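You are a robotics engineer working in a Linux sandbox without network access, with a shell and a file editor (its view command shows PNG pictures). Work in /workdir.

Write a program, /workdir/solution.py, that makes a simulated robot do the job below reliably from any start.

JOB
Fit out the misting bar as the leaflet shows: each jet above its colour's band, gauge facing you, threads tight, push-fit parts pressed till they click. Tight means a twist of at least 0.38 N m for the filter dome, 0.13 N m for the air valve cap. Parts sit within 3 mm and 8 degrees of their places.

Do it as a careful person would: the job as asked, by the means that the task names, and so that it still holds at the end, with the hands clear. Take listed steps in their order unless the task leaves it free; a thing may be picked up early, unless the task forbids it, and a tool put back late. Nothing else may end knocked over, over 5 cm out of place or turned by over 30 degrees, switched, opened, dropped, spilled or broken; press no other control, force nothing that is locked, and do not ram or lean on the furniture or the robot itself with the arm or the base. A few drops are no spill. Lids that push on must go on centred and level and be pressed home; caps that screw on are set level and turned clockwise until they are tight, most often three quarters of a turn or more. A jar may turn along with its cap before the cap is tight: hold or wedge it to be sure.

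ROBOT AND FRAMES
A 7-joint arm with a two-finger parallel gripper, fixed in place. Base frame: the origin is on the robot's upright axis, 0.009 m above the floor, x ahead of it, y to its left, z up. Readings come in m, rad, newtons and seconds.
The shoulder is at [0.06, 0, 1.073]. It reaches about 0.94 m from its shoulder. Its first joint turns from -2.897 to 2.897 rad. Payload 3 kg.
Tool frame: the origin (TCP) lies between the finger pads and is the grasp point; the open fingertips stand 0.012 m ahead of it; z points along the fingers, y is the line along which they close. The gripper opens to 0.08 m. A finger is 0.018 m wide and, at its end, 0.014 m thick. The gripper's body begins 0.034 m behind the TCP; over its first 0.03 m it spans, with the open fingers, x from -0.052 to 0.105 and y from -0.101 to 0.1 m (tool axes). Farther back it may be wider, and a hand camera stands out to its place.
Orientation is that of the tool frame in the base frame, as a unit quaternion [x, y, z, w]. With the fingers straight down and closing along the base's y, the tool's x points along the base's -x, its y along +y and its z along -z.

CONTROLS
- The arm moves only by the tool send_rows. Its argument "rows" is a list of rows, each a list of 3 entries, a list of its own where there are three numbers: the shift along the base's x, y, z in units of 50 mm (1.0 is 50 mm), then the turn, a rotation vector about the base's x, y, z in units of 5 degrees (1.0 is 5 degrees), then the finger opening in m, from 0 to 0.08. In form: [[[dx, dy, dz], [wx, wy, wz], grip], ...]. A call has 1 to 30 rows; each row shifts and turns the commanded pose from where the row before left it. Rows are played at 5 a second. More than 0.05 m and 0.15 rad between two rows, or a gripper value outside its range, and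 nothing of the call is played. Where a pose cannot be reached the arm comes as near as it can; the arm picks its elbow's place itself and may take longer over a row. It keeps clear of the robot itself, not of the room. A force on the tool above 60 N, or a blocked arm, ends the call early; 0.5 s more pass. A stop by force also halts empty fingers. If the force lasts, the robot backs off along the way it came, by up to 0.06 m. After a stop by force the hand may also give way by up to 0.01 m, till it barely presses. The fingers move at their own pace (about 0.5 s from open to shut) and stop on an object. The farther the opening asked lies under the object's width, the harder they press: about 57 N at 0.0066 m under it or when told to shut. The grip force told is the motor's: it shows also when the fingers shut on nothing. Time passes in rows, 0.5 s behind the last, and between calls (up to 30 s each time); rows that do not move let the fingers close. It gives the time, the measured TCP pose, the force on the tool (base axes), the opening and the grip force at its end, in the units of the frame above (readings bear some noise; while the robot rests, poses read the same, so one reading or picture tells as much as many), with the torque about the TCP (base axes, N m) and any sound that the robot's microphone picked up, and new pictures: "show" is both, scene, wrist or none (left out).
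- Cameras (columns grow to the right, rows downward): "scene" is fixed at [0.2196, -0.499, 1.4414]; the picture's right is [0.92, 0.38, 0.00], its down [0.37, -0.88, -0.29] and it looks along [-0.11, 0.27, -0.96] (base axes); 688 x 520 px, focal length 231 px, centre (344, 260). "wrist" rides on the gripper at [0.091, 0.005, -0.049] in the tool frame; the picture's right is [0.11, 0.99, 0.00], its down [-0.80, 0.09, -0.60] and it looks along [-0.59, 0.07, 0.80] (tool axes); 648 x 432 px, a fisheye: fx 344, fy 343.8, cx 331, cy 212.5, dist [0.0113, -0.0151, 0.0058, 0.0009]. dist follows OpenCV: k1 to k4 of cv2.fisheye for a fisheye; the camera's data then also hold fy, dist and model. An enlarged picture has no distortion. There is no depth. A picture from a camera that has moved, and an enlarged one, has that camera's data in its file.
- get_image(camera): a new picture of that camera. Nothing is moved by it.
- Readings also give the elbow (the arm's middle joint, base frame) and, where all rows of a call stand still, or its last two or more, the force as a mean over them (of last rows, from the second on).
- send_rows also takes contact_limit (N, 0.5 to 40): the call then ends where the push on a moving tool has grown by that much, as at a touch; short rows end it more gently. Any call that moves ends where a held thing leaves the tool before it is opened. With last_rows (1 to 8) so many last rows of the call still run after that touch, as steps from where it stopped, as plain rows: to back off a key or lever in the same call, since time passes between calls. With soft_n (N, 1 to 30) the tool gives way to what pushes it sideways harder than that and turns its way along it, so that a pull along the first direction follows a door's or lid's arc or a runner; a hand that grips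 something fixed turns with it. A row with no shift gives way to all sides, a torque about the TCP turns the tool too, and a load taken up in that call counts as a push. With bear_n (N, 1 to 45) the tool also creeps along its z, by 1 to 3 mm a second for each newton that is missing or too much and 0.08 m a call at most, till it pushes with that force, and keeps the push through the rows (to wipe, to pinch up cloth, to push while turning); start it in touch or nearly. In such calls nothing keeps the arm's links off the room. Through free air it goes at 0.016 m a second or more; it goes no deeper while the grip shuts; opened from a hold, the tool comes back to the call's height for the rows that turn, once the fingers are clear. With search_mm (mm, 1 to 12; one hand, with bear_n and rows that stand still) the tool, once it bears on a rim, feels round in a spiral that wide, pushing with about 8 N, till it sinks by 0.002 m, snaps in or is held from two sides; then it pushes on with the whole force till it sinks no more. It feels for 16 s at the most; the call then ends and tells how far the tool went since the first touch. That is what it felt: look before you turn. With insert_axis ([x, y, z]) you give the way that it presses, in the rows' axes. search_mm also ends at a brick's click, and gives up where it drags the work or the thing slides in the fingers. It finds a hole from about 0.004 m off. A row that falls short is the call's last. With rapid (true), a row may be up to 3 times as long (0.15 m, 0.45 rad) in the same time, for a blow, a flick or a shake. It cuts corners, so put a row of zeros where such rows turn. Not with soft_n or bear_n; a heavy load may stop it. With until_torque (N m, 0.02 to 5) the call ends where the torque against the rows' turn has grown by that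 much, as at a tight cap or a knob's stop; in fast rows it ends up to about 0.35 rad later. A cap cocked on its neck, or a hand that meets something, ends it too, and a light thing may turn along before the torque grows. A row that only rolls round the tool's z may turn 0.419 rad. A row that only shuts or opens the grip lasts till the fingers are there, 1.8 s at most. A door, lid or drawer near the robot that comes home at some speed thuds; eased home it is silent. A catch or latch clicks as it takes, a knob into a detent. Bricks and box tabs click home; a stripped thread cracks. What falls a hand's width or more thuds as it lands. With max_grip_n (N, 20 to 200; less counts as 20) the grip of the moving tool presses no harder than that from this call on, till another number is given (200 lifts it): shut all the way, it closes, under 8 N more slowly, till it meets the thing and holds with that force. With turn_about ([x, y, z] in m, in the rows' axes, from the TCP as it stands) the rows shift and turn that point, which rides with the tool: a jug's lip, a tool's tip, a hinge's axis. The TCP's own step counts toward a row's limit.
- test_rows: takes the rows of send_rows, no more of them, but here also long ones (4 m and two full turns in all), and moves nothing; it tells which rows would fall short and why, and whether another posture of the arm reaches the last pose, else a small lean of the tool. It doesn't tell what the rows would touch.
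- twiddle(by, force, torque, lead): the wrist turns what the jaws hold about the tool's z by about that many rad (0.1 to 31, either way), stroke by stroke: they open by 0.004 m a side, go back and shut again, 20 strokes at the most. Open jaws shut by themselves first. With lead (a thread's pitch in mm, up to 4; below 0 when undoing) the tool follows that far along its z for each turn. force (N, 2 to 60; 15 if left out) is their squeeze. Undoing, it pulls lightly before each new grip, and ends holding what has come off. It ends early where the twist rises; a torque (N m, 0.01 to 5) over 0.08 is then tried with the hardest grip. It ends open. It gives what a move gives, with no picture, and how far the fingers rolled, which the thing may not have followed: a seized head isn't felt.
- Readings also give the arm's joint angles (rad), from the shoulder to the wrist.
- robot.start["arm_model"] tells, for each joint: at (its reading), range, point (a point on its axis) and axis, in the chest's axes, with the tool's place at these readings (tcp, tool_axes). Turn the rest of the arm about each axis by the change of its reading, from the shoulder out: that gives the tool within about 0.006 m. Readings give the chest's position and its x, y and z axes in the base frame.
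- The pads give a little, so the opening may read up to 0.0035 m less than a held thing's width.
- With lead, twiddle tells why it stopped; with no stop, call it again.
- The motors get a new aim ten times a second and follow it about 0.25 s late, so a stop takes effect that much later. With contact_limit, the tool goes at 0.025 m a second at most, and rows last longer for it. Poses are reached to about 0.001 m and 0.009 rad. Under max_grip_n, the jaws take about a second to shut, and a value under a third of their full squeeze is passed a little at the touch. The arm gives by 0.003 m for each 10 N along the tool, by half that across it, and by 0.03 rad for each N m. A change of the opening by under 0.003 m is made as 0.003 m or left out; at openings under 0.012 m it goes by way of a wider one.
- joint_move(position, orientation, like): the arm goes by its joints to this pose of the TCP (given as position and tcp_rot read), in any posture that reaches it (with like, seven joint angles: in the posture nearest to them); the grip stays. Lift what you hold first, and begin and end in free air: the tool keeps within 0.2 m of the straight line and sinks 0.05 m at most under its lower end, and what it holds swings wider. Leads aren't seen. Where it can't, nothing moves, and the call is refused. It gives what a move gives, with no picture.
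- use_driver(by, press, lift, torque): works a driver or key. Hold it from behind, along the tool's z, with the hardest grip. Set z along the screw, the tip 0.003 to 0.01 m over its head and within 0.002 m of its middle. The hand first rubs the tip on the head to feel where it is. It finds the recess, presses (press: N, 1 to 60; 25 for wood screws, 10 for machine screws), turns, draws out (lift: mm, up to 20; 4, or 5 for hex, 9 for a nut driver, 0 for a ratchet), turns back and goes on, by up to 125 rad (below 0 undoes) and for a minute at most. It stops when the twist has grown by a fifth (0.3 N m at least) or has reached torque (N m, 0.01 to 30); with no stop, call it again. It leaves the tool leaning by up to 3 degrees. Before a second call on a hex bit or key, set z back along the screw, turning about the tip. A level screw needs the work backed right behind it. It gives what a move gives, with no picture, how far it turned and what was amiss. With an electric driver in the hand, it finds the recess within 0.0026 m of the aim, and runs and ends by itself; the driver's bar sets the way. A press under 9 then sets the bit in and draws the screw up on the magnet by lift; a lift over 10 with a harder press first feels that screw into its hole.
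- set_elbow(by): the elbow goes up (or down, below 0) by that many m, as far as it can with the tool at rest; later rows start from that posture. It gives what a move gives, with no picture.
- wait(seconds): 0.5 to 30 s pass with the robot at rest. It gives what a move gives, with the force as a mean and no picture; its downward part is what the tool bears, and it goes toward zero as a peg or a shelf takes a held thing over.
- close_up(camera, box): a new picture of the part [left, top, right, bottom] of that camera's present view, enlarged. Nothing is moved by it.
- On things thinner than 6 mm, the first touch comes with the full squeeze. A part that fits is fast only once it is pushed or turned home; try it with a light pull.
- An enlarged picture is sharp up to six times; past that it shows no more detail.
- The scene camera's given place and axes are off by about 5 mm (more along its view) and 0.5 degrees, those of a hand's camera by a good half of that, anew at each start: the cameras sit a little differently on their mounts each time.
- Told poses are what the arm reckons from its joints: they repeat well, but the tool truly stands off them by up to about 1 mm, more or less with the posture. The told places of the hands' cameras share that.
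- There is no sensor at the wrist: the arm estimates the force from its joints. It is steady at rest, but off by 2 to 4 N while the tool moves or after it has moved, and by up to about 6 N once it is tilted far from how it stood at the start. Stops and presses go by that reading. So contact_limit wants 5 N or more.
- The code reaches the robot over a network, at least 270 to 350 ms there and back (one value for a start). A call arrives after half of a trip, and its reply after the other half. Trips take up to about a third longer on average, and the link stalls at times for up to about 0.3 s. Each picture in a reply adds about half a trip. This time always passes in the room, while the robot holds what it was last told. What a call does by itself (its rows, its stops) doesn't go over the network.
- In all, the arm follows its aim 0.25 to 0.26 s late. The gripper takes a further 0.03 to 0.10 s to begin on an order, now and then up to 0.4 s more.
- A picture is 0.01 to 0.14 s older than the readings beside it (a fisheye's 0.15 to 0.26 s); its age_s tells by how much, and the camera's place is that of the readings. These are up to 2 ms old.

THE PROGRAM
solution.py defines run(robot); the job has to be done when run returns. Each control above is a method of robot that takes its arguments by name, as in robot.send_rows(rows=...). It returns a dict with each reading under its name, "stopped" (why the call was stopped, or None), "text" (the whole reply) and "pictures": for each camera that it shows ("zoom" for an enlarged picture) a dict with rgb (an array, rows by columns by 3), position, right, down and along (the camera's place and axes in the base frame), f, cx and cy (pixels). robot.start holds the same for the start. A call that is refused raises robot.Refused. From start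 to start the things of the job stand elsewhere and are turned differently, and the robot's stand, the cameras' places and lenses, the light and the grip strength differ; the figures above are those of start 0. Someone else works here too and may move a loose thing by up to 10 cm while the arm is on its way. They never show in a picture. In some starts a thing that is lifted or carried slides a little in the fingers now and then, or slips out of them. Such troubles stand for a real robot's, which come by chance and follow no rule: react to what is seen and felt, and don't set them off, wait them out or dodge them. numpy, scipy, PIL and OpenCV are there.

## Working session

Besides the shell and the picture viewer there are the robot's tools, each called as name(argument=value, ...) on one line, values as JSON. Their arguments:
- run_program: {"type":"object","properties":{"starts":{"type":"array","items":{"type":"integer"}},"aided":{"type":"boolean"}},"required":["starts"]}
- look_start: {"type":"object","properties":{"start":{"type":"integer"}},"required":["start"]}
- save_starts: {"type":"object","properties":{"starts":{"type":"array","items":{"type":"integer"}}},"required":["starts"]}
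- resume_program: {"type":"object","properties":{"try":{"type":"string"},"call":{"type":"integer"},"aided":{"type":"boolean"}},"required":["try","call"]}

Start 0 reads:
time: 0.0
position: [0.4604, -0.1654, 1.0178]
tcp_rot: [0.0, 1.0, 0.0, 0.0]
ft_force: [0.0, 0.0, 0.0]
torque: [0.0, 0.0, 0.0]
gripper_width: 0.0799
grip_force: 0.0
joint angles: [0.161, -0.321, -0.543, 2.515, -0.208, 0.915, -0.232]
elbow: [0.035, -0.0474, 1.3949]
chest position: [-0.0001, -0.0002, 1.0729]
chest axes: [[1.0, 0.0, 0.0], [0.0, 1.0, 0.0], [0.0, 0.0, 1.0]]
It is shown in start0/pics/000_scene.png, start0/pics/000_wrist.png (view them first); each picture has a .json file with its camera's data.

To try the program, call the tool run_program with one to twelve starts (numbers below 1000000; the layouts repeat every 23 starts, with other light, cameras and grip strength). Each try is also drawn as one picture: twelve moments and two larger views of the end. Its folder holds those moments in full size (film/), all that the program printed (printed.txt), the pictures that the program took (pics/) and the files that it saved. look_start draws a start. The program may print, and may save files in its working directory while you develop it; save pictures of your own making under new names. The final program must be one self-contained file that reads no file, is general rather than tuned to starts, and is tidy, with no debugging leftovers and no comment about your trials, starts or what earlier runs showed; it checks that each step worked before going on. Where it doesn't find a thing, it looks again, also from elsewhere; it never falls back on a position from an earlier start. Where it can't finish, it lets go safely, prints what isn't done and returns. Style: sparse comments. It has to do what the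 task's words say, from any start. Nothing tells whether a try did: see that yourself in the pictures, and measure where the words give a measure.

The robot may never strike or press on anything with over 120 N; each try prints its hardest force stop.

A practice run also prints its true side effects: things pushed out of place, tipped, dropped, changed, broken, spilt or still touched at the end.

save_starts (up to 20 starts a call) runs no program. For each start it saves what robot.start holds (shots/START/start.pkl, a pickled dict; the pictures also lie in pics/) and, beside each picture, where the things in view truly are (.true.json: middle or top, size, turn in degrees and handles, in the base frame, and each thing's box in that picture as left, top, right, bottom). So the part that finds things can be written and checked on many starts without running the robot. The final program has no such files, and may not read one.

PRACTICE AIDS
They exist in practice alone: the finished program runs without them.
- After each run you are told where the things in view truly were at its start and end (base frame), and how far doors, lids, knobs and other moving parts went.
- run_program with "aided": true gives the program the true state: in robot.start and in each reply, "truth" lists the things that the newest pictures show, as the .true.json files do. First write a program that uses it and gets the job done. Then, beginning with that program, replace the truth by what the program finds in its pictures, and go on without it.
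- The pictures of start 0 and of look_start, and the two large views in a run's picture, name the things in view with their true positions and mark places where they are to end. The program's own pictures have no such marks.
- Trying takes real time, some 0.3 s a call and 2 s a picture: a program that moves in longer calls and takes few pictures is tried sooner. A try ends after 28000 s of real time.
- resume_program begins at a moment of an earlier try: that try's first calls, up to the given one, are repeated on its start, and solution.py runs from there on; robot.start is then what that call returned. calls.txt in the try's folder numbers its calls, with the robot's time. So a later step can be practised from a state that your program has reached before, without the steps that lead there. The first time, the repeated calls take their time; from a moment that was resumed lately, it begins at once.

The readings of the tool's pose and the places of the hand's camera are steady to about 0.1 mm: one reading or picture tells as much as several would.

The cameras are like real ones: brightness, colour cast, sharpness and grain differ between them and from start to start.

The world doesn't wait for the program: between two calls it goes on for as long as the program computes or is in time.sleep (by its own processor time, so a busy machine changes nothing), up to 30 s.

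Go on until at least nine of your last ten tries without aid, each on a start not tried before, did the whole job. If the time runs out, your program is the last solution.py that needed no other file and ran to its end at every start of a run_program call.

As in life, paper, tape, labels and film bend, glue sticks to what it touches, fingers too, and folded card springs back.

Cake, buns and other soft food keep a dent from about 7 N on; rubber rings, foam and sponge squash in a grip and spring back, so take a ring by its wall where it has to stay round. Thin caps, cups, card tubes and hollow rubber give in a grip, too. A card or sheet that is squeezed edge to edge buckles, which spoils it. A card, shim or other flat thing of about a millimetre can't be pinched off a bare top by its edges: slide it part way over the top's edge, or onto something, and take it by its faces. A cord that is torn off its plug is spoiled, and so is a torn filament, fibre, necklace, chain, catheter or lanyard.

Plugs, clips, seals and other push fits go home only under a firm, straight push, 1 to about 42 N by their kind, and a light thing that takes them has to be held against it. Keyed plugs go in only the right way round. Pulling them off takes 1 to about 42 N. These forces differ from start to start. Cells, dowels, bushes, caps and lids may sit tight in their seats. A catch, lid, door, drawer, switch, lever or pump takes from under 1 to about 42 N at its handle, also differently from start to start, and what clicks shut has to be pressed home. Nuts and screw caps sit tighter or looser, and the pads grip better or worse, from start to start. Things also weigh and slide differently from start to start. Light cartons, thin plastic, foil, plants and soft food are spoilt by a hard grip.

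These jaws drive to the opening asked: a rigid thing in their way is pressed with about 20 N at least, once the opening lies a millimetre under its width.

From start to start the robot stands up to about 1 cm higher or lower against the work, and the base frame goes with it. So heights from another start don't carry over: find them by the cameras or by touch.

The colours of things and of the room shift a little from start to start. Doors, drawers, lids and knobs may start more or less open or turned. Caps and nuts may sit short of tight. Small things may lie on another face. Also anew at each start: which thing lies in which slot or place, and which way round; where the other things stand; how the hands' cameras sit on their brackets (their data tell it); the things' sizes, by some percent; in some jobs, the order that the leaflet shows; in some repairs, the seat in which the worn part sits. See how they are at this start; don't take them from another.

```bash
cd /workdir; ls -laR . | head -50; cat start0/pics/*.json; nproc; python3 -c "import cv2,scipy,numpy;print(cv2.__version__,scipy.__version__,numpy.__version__)"
```

```text
.:
total 16
drwxr-xr-x  4 agent agent 4096 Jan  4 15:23 .
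drwxr-xr-x 22 root  root  4096 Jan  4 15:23 ..
drwxr-xr-x  2 agent agent 4096 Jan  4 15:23 pics
drwxr-xr-x  3 agent agent 4096 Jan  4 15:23 start0

./pics:
total 8
drwxr-xr-x 2 agent agent 4096 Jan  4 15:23 .
drwxr-xr-x 4 agent agent 4096 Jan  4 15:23 ..

./start0:
total 12
drwxr-xr-x 3 agent agent 4096 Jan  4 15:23 .
drwxr-xr-x 4 agent agent 4096 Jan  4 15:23 ..
drwxr-xr-x 2 agent agent 4096 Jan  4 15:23 pics

./start0/pics:
total 948
drwxr-xr-x 2 agent agent   4096 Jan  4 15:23 .
drwxr-xr-x 3 agent agent   4096 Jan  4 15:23 ..
-rw-r--r-- 1 agent agent    196 Jan  1  1970 000_scene.json
-rw-r--r-- 1 agent agent 590516 Jan  1  1970 000_scene.png
-rw-r--r-- 1 agent agent    274 Jan  1  1970 000_wrist.json
-rw-r--r-- 1 agent agent 359736 Jan  1  1970 000_wrist.png
{"position": [0.2196, -0.499, 1.4414], "right": [0.9241, 0.3821, 0.0], "down": [0.3656, -0.8841, -0.291], "along": [-0.1112, 0.2689, -0.9567], "f": 231.3, "cx": 344.0, "cy": 260.0, "age_s": 0.065}{"position": [0.3704, -0.1615, 1.0667], "right": [-0.1082, 0.9942, 0.0016], "down": [0.7989, 0.086, 0.5953], "along": [0.5916, 0.0656, -0.8035], "f": 344.0, "cx": 331.0, "cy": 212.5, "fy": 343.8, "dist": [0.0113, -0.0151, 0.0058, 0.0009], "model": "fisheye", "age_s": 0.223}2
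4.12.0 1.16.1 2.3.5
```

View /workdir/start0/pics/000_scene.png

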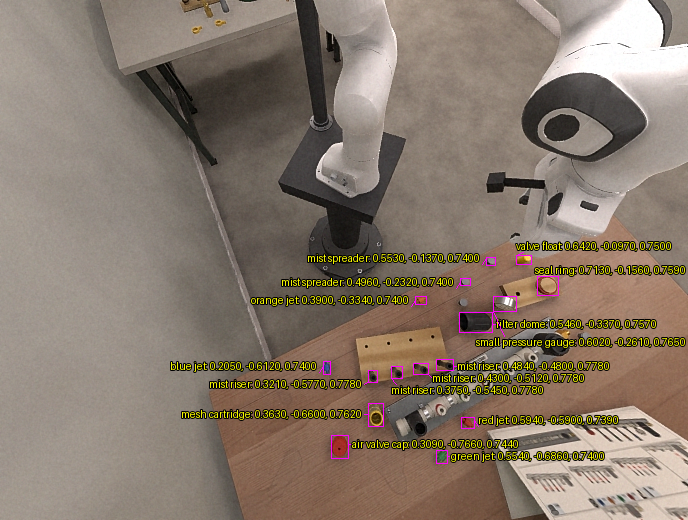

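View /workdir/start0/pics/000_wrist.png

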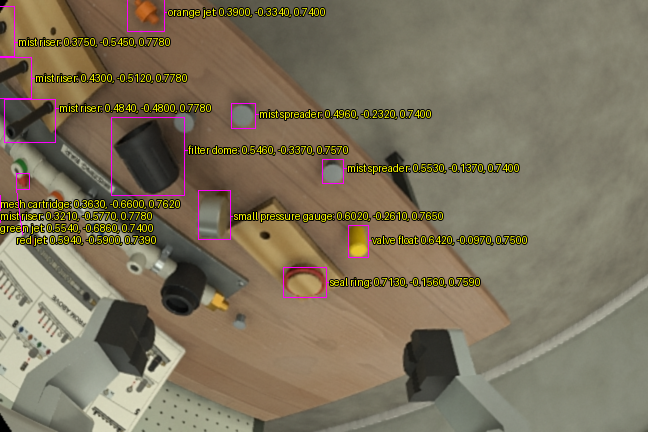

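save_starts(starts=[0,1,2,3,4,5,6,7,8,9,10,11])

```text
shots/0: start.pkl, pics/000_scene.true.json, pics/000_wrist.true.json
shots/1: start.pkl, pics/000_scene.true.json, pics/000_wrist.true.json
shots/2: start.pkl, pics/000_scene.true.json, pics/000_wrist.true.json
shots/3: start.pkl, pics/000_scene.true.json, pics/000_wrist.true.json
shots/4: start.pkl, pics/000_scene.true.json, pics/000_wrist.true.json
shots/5: start.pkl, pics/000_scene.true.json, pics/000_wrist.true.json
shots/6: start.pkl, pics/000_scene.true.json, pics/000_wrist.true.json
shots/7: start.pkl, pics/000_scene.true.json, pics/000_wrist.true.json
shots/8: start.pkl, pics/000_scene.true.json, pics/000_wrist.true.json
shots/9: start.pkl, pics/000_scene.true.json, pics/000_wrist.true.json
shots/10: start.pkl, pics/000_scene.true.json, pics/000_wrist.true.json
shots/11: start.pkl, pics/000_scene.true.json, pics/000_wrist.true.json
```

look_start(start=1)

```text
time: 0.0
position: [0.1839, 0.3752, 1.0485]
tcp_rot: [0.0, 1.0, 0.0, 0.0]
ft_force: [0.0, 0.0, 0.0]
torque: [0.0, 0.0, 0.0]
gripper_width: 0.0799
grip_force: 0.1
joint angles: [1.225, -0.442, 0.026, 2.585, 0.014, 1.0, 1.241]
elbow: [0.037, -0.0558, 1.394]
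chest position: [0.0, -0.0001, 1.073]
chest axes: [[1.0, 0.0001, 0.0], [-0.0001, 1.0, 0.0], [0.0, 0.0, 1.0]]
pictures: runs/002_start1/pics/000_scene.png, runs/002_start1/pics/000_wrist.png
```

```bash
cd /workdir; cat shots/0/pics/000_scene.true.json; echo; python3 -c "
import pickle
d=pickle.load(open('shots/0/start.pkl','rb'))
for k,v in d.items():
    if k!='pictures': print(k,v)
print({k:(v if k!='rgb' else v.shape) for k,v in d['pictures']['wrist'].items()})
"; ls shots/0/pics
```

```text
{"time_s": 0.0, "things": [{"name": "seal ring", "centre": [0.713, -0.156, 0.759], "size": [0.056, 0.056, 0.004], "yaw": -145.0, "tilt": 0, "foot_top_z": [0.757, 0.761], "box": [537, 276, 558, 295]}, {"name": "valve float", "centre": [0.642, -0.097, 0.75], "size": [0.021, 0.021, 0.038], "yaw": -32.0, "tilt": 0, "foot_top_z": [0.731, 0.769], "box": [516, 255, 531, 264]}, {"name": "mesh cartridge", "centre": [0.363, -0.66, 0.762], "size": [0.032, 0.03, 0.063], "yaw": 76.0, "tilt": 0, "foot_top_z": [0.731, 0.794], "box": [368, 403, 383, 426]}, {"name": "filter dome", "centre": [0.546, -0.337, 0.757], "size": [0.055, 0.054, 0.069], "yaw": 113.0, "tilt": 91, "foot_top_z": [0.73, 0.784], "box": [459, 312, 492, 332]}, {"name": "air valve cap", "centre": [0.309, -0.766, 0.744], "size": [0.041, 0.041, 0.026], "yaw": -134.0, "tilt": 0, "foot_top_z": [0.731, 0.757], "box": [331, 435, 348, 458]}, {"name": "small pressure gauge", "centre": [0.602, -0.261, 0.765], "size": [0.046, 0.023, 0.07], "yaw": -2.0, "tilt": 0, "foot_top_z": [0.731, 0.8], "box": [493, 296, 516, 311]}, {"name": "mist riser", "centre": [0.484, -0.48, 0.778], "size": [0.017, 0.017, 0.083], "yaw": 50.0, "tilt": 0, "foot_top_z": [0.736, 0.819], "box": [436, 359, 453, 370]}, {"name": "mist riser", "centre": [0.43, -0.512, 0.778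], "size": [0.017, 0.017, 0.083], "yaw": -162.0, "tilt": 0, "foot_top_z": [0.736, 0.819], "box": [413, 363, 428, 374]}, {"name": "mist riser", "centre": [0.375, -0.545, 0.778], "size": [0.017, 0.017, 0.083], "yaw": 144.0, "tilt": 0, "foot_top_z": [0.736, 0.819], "box": [391, 366, 402, 378]}, {"name": "mist riser", "centre": [0.321, -0.577, 0.778], "size": [0.017, 0.017, 0.083], "yaw": 145.0, "tilt": 0, "foot_top_z": [0.736, 0.819], "box": [368, 370, 377, 382]}, {"name": "blue jet", "centre": [0.205, -0.612, 0.74], "size": [0.018, 0.018, 0.033], "yaw": -54.0, "tilt": 90, "foot_top_z": [0.731, 0.749], "box": [323, 361, 330, 374]}, {"name": "orange jet", "centre": [0.39, -0.334, 0.74], "size": [0.018, 0.018, 0.033], "yaw": 43.0, "tilt": 90, "foot_top_z": [0.731, 0.749], "box": [415, 296, 426, 304]}, {"name": "green jet", "centre": [0.554, -0.686, 0.74], "size": [0.018, 0.018, 0.033], "yaw": -119.0, "tilt": 90, "foot_top_z": [0.731, 0.749], "box": [436, 450, 447, 463]}, {"name": "red jet", "centre": [0.594, -0.59, 0.739], "size": [0.018, 0.018, 0.033], "yaw": -100.0, "tilt": 90, "foot_top_z": [0.729, 0.75], "box": [461, 417, 474, 428]}, {"name": "mist spreader", "centre": [0.496, -0.232, 0.74], "size": [0.022, 0.022, 0.02], "yaw": 120.0, "tilt": 0, "foot_top_z": [0.731, 0.75], "box": [460, 278, 470, 285]}, {"name": "mist spreader", "centre": [0.553, -0.137, 0.74], "size": [0.022, 0.022, 0.02], "yaw": 151.0, "tilt": 0, "foot_top_z": [0.731, 0.75], "box": [486, 257, 495, 265]}]}
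stopped None
text time: 0.0
position: [0.4604, -0.1654, 1.0178]
tcp_rot: [0.0, 1.0, 0.0, 0.0]
ft_force: [0.0, 0.0, 0.0]
torque: [0.0, 0.0, 0.0]
gripper_width: 0.0799
grip_force: 0.0
joint angles: [0.161, -0.321, -0.543, 2.515, -0.208, 0.915, -0.232]
elbow: [0.035, -0.0474, 1.3949]
chest position: [-0.0001, -0.0002, 1.0729]
chest axes: [[1.0, 0.0, 0.0], [0.0, 1.0, 0.0], [0.0, 0.0, 1.0]]
time 0.0
position [0.4604, -0.1654, 1.0178]
tcp_rot [0.0, 1.0, 0.0, 0.0]
ft_force [0.0, 0.0, 0.0]
torque [0.0, 0.0, 0.0]
gripper_width 0.0799
grip_force 0.0
joint angles [0.161, -0.321, -0.543, 2.515, -0.208, 0.915, -0.232]
elbow [0.035, -0.0474, 1.3949]
chest position [-0.0001, -0.0002, 1.0729]
chest axes [[1.0, 0.0, 0.0], [0.0, 1.0, 0.0], [0.0, 0.0, 1.0]]
arm_model {'at': [0.16092, -0.32044, -0.54315, 2.5145, -0.20682, 0.9149, -0.23265], 'range': [[-2.86234, 2.86234], [-1.72788, 1.72788], [-2.86234, 2.86234], [0.10472, 3.03687], [-2.86234, 2.86234], [-0.57596, 3.12414], [-3.64774, 2.07694]], 'point': [[0.06, 0.0, 0.0], [0.06, 0.0, 0.0], [-0.0383, -0.0159, 0.2999], [0.0347, -0.0473, 0.3222], [0.3748, -0.1451, 0.1518], [0.3748, -0.1451, 0.1518], [0.4604, -0.1653, 0.0447]], 'axis': [[0.0, 0.0, 1.0], [-0.1602, 0.9871, 0.0], [-0.3109, -0.0505, 0.9491], [0.3471, 0.9236, 0.1628], [0.7709, -0.1821, -0.6103], [0.23, 0.9732, 0.0001], [-0.0005, 0.0002, -1.0]], 'slides': [False, False, False, False, False, False, False], 'tcp': [0.4604, -0.1653, -0.0553], 'tool_axes': [[-1.0, -0.0005, 0.0005], [-0.0005, 1.0, 0.0002], [-0.0005, 0.0002, -1.0]]}
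{'position': array([ 0.3704, -0.1615,  1.0667]), 'right': array([-0.1082,  0.9942,  0.0016]), 'down': array([0.7989, 0.086 , 0.5953]), 'along': array([ 0.5916,  0.0656, -0.8035]), 'f': 344.0, 'cx': 331.0, 'cy': 212.5, 'fy': 343.8, 'dist': array([ 0.0113, -0.0151,  0.0058,  0.0009]), 'model': 'fisheye', 'age_s': 0.223, 'rgb': (432, 648, 3)}
000_scene.json
000_scene.png
000_scene.true.json
000_wrist.json
000_wrist.png
000_wrist.true.json
```

View /workdir/runs/002_start1/pics/000_scene.png

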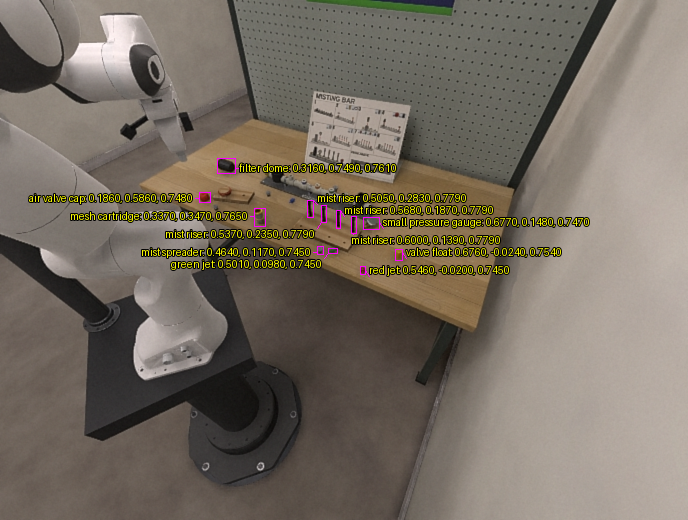

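View /workdir/runs/002_start1/pics/000_wrist.png

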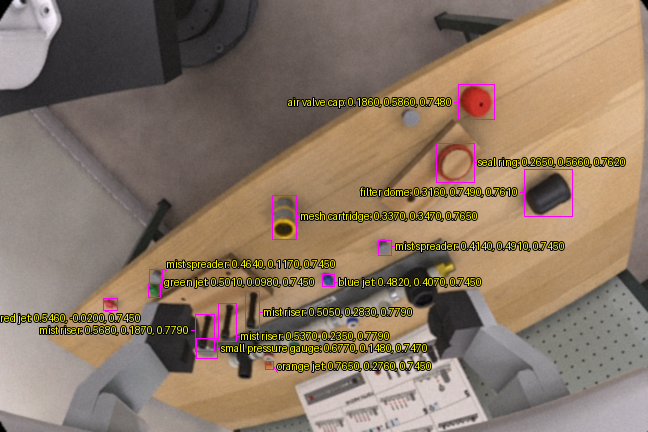

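```bash
cd /workdir; mkdir -p dev; cat > dev/mont.py <<'E'
import sys,numpy as np
from PIL import Image,ImageDraw
def mont(files,out,cols=3,scale=1.0):
    ims=[Image.open(f).convert('RGB') if isinstance(f,str) else Image.fromarray(f) for f in files]
    ims=[i.resize((int(i.width*scale),int(i.height*scale)),Image.LANCZOS) for i in ims]
    w=max(i.width for i in ims);h=max(i.height for i in ims)
    r=(len(ims)+cols-1)//cols
    M=Image.new('RGB',(w*cols,h*r))
    for k,i in enumerate(ims):
        M.paste(i,((k%cols)*w,(k//cols)*h))
        ImageDraw.Draw(M).text(((k%cols)*w+3,(k//cols)*h+3),files[k][-34:] if isinstance(files[k],str) else str(k),fill=(255,255,0))
    M.save(out)
if __name__=='__main__':
    mont(sys.argv[4:],sys.argv[1],int(sys.argv[2]),float(sys.argv[3]))
E
python3 dev/mont.py /tmp/m.png 3 0.9 $(for i in 0 1 2 3 4 5 6 7 8 9 10 11; do echo shots/$i/pics/000_scene.png; done)
python3 dev/mont.py /tmp/m2.png 3 0.9 $(for i in 0 1 2 3 4 5 6 7 8 9 10 11; do echo shots/$i/pics/000_wrist.png; done)
for i in 0 1 2 3 4 5 6 7 8 9 10 11; do cat shots/$i/pics/000_scene.json; echo; done
```

```text
{"position": [0.2196, -0.499, 1.4414], "right": [0.9241, 0.3821, 0.0], "down": [0.3656, -0.8841, -0.291], "along": [-0.1112, 0.2689, -0.9567], "f": 231.3, "cx": 344.0, "cy": 260.0, "age_s": 0.065}
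{"position": [0.2211, -0.4979, 1.4536], "right": [0.8814, -0.4724, 0.0], "down": [-0.3534, -0.6593, -0.6636], "along": [0.3135, 0.5849, -0.7481], "f": 293.8, "cx": 344.0, "cy": 260.0, "age_s": 0.034}
{"position": [0.2206, 0.6478, 1.2982], "right": [-0.9661, -0.2581, 0.0], "down": [-0.1976, 0.7397, -0.6433], "along": [0.166, -0.6215, -0.7656], "f": 264.1, "cx": 344.0, "cy": 260.0, "age_s": 0.107}
{"position": [0.2195, -0.4972, 1.4657], "right": [0.9865, 0.1639, 0.0], "down": [0.1002, -0.6034, -0.7911], "along": [-0.1296, 0.7804, -0.6117], "f": 287.7, "cx": 344.0, "cy": 260.0, "age_s": 0.025}
{"position": [0.4008, 0.6485, 1.4576], "right": [-0.8825, -0.4703, 0.0], "down": [-0.4124, 0.7739, -0.4806], "along": [0.226, -0.4241, -0.8769], "f": 325.6, "cx": 344.0, "cy": 260.0, "age_s": 0.051}
{"position": [0.2197, 0.6475, 1.2964], "right": [-0.9908, 0.1355, 0.0], "down": [0.0964, 0.7045, -0.7031], "along": [-0.0953, -0.6967, -0.7111], "f": 249.0, "cx": 344.0, "cy": 260.0, "age_s": 0.098}
{"position": [0.0507, 0.6485, 1.45], "right": [-0.9004, -0.435, 0.0], "down": [-0.3844, 0.7956, -0.4682], "along": [0.2037, -0.4216, -0.8836], "f": 274.6, "cx": 344.0, "cy": 260.0, "age_s": 0.108}
{"position": [0.0515, 0.501, 1.2976], "right": [0.5448, -0.8386, 0.0], "down": [-0.7185, -0.4668, -0.5155], "along": [0.4323, 0.2809, -0.8569], "f": 280.2, "cx": 344.0, "cy": 260.0, "age_s": 0.021}
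{"position": [0.2232, -0.4941, 1.4585], "right": [0.8746, -0.4848, 0.0], "down": [-0.1194, -0.2155, -0.9692], "along": [0.4698, 0.8477, -0.2464], "f": 311.8, "cx": 344.0, "cy": 260.0, "age_s": 0.103}
{"position": [0.2206, -0.4977, 1.4486], "right": [0.9716, -0.2365, 0.0], "down": [-0.1714, -0.7043, -0.6889], "along": [0.1629, 0.6693, -0.7249], "f": 271.3, "cx": 344.0, "cy": 260.0, "age_s": 0.102}
{"position": [0.0527, 0.6491, 1.2958], "right": [-0.3375, -0.9413, 0.0], "down": [-0.5814, 0.2084, -0.7865], "along": [0.7404, -0.2654, -0.6176], "f": 332.1, "cx": 344.0, "cy": 260.0, "age_s": 0.038}
{"position": [0.0521, 0.6486, 1.2976], "right": [-0.5601, -0.8285, 0.0], "down": [-0.5641, 0.3814, -0.7323], "along": [0.6067, -0.4102, -0.6809], "f": 339.5, "cx": 344.0, "cy": 260.0, "age_s": 0.027}
```

View /tmp/m.png

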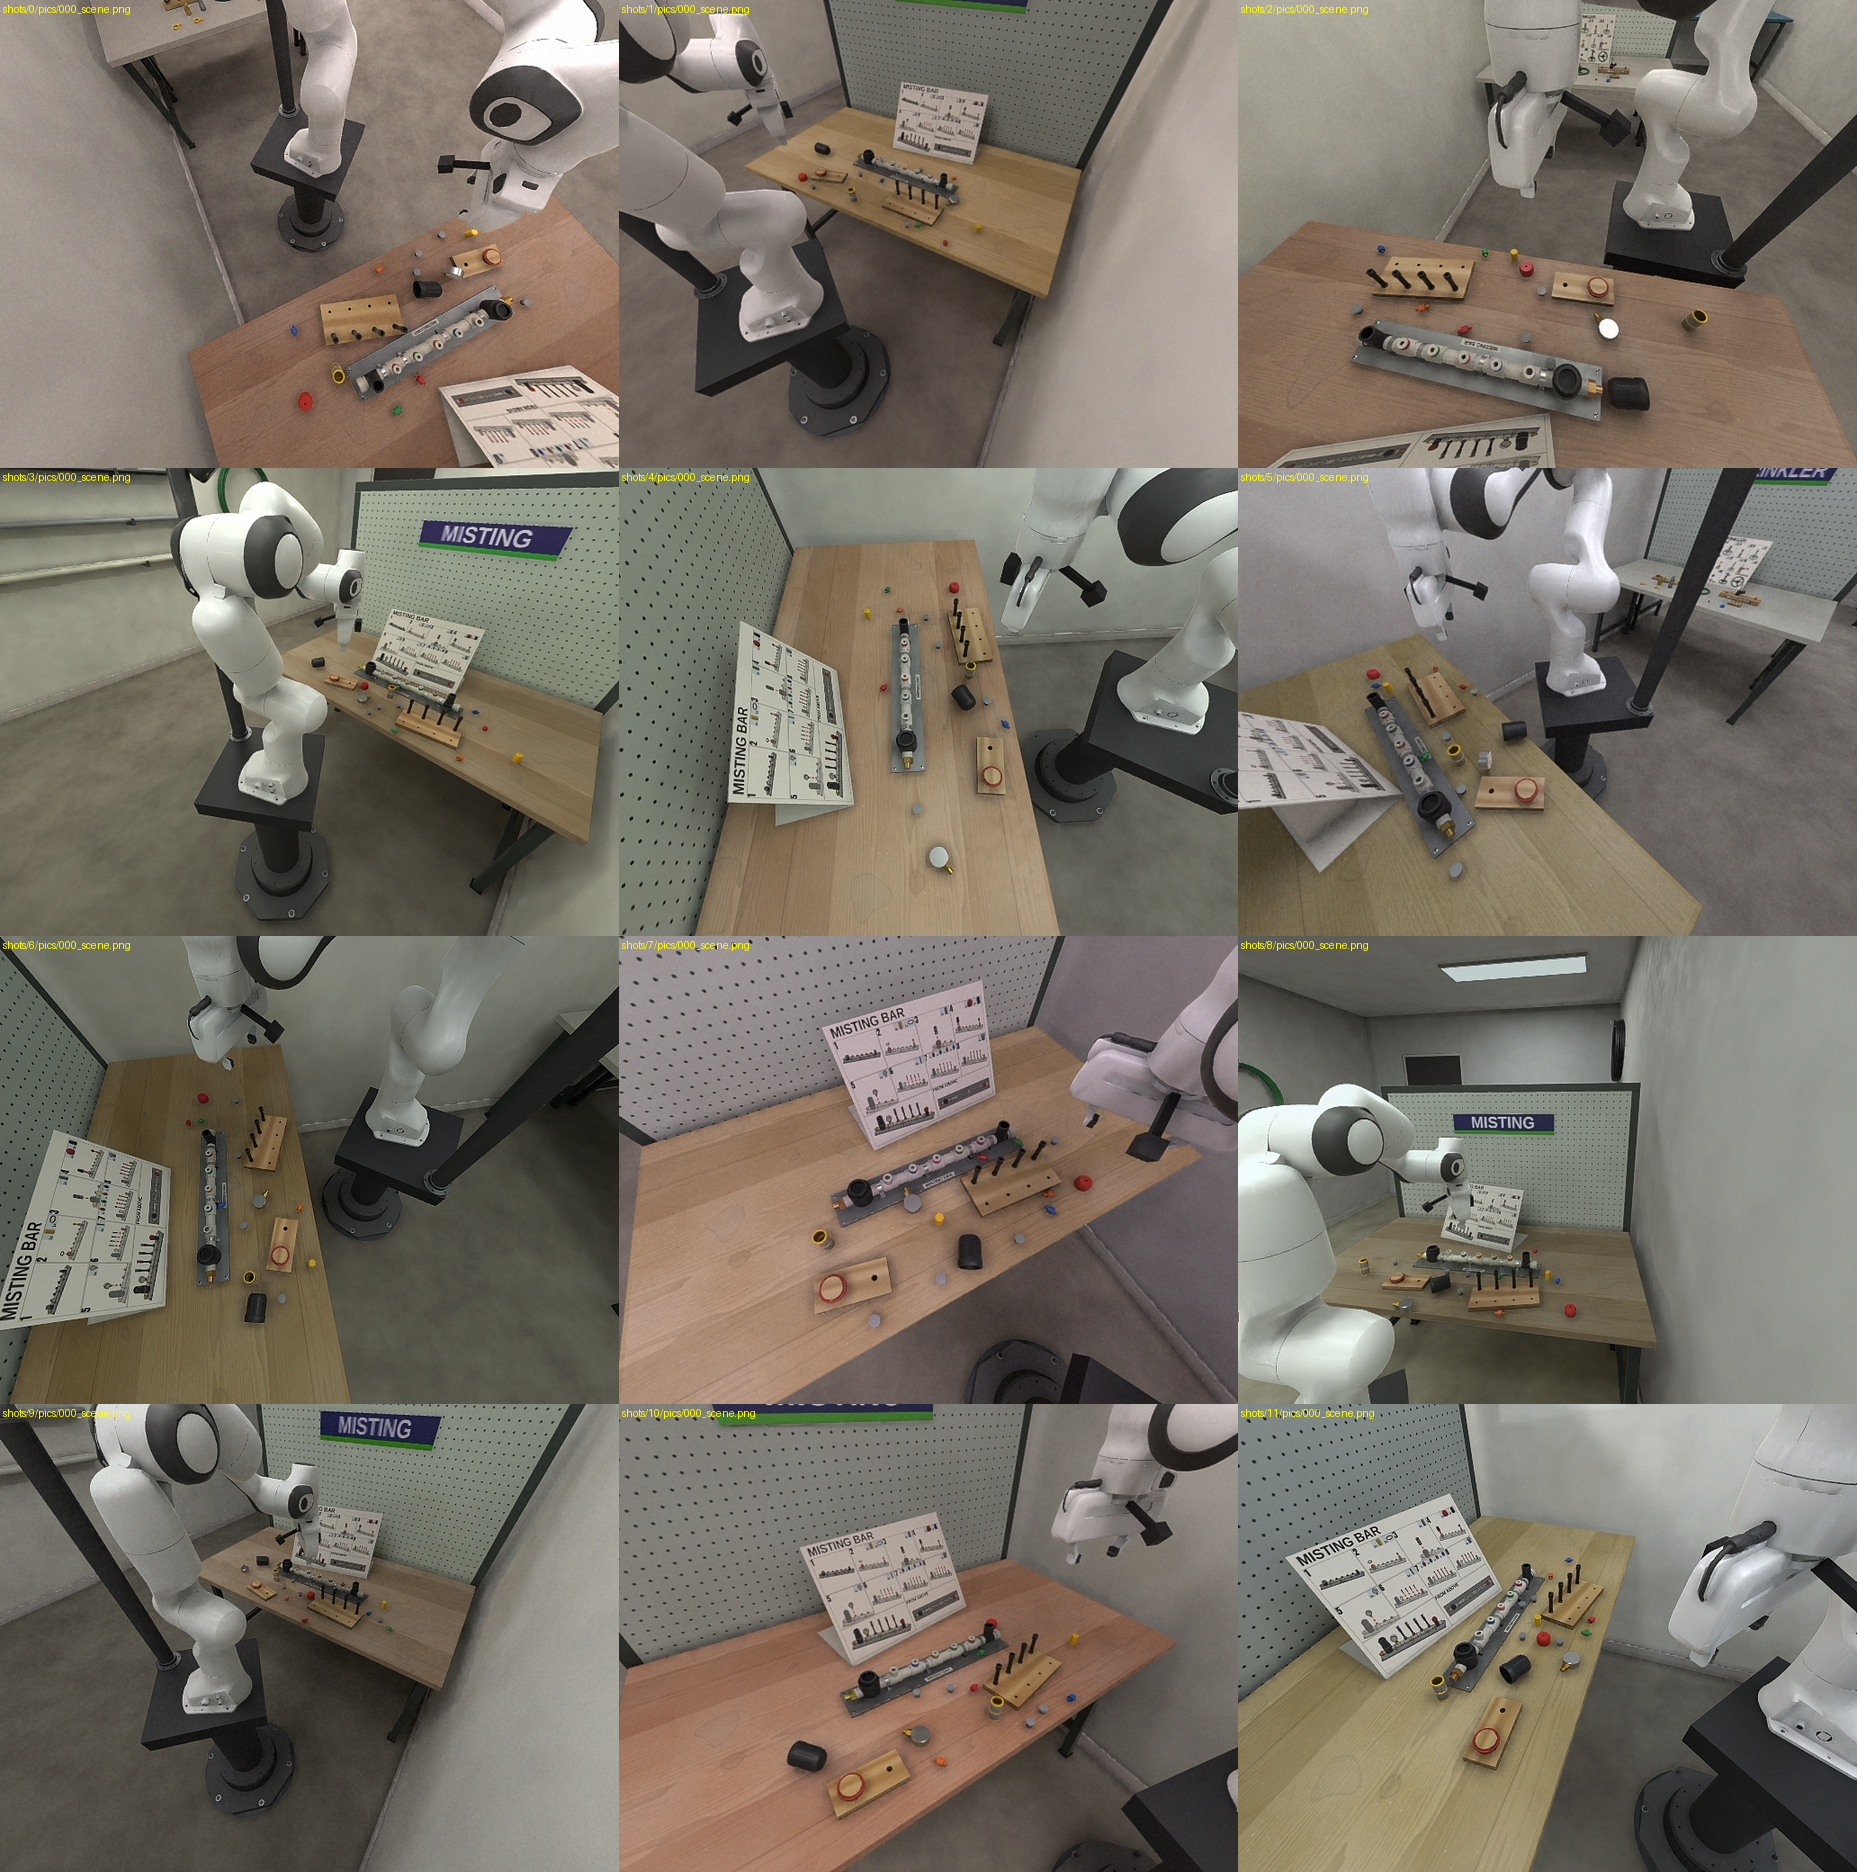

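View /tmp/m2.png

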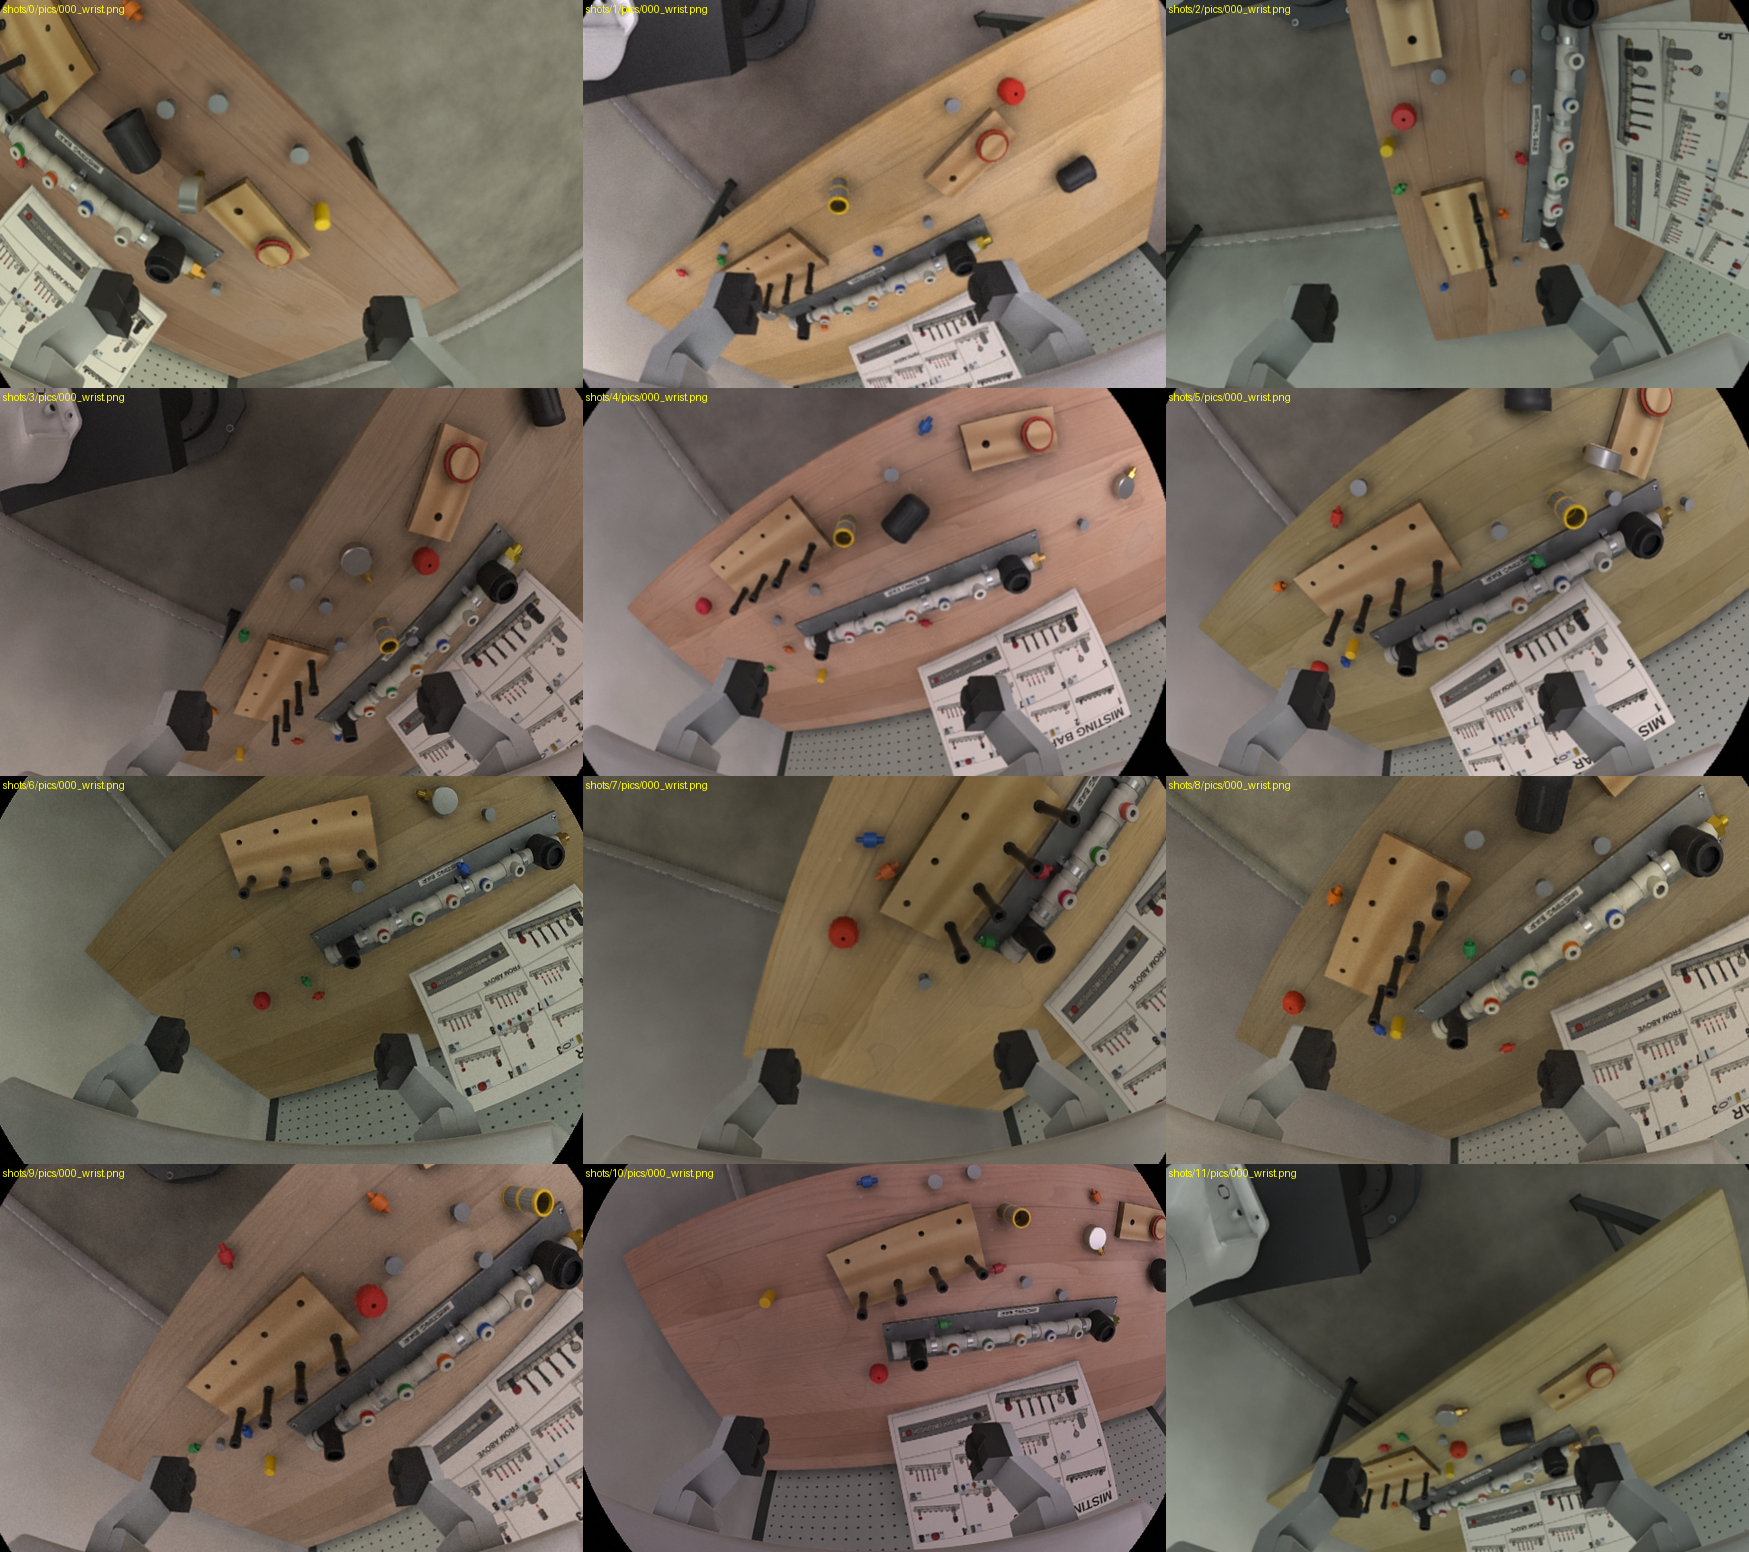

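save_starts(starts=[12,13,14,15,16,17,18,19,20,21,22,23,24,25,26,27,28,29,30,31])

```text
shots/12: start.pkl, pics/000_scene.true.json, pics/000_wrist.true.json
shots/13: start.pkl, pics/000_scene.true.json, pics/000_wrist.true.json
shots/14: start.pkl, pics/000_scene.true.json, pics/000_wrist.true.json
shots/15: start.pkl, pics/000_scene.true.json, pics/000_wrist.true.json
shots/16: start.pkl, pics/000_scene.true.json, pics/000_wrist.true.json
shots/17: start.pkl, pics/000_scene.true.json, pics/000_wrist.true.json
shots/18: start.pkl, pics/000_scene.true.json, pics/000_wrist.true.json
shots/19: start.pkl, pics/000_scene.true.json, pics/000_wrist.true.json
shots/20: start.pkl, pics/000_scene.true.json, pics/000_wrist.true.json
shots/21: start.pkl, pics/000_scene.true.json, pics/000_wrist.true.json
shots/22: start.pkl, pics/000_scene.true.json, pics/000_wrist.true.json
shots/23: start.pkl, pics/000_scene.true.json, pics/000_wrist.true.json
shots/24: start.pkl, pics/000_scene.true.json, pics/000_wrist.true.json
shots/25: start.pkl, pics/000_scene.true.json, pics/000_wrist.true.json
shots/26: start.pkl, pics/000_scene.true.json, pics/000_wrist.true.json
shots/27: start.pkl, pics/000_scene.true.json, pics/000_wrist.true.json
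shots/28: start.pkl, pics/000_scene.true.json, pics/000_wrist.true.json
shots/29: start.pkl, pics/000_scene.true.json, pics/000_wrist.true.json
shots/30: start.pkl, pics/000_scene.true.json, pics/000_wrist.true.json
shots/31: start.pkl, pics/000_scene.true.json, pics/000_wrist.true.json
```

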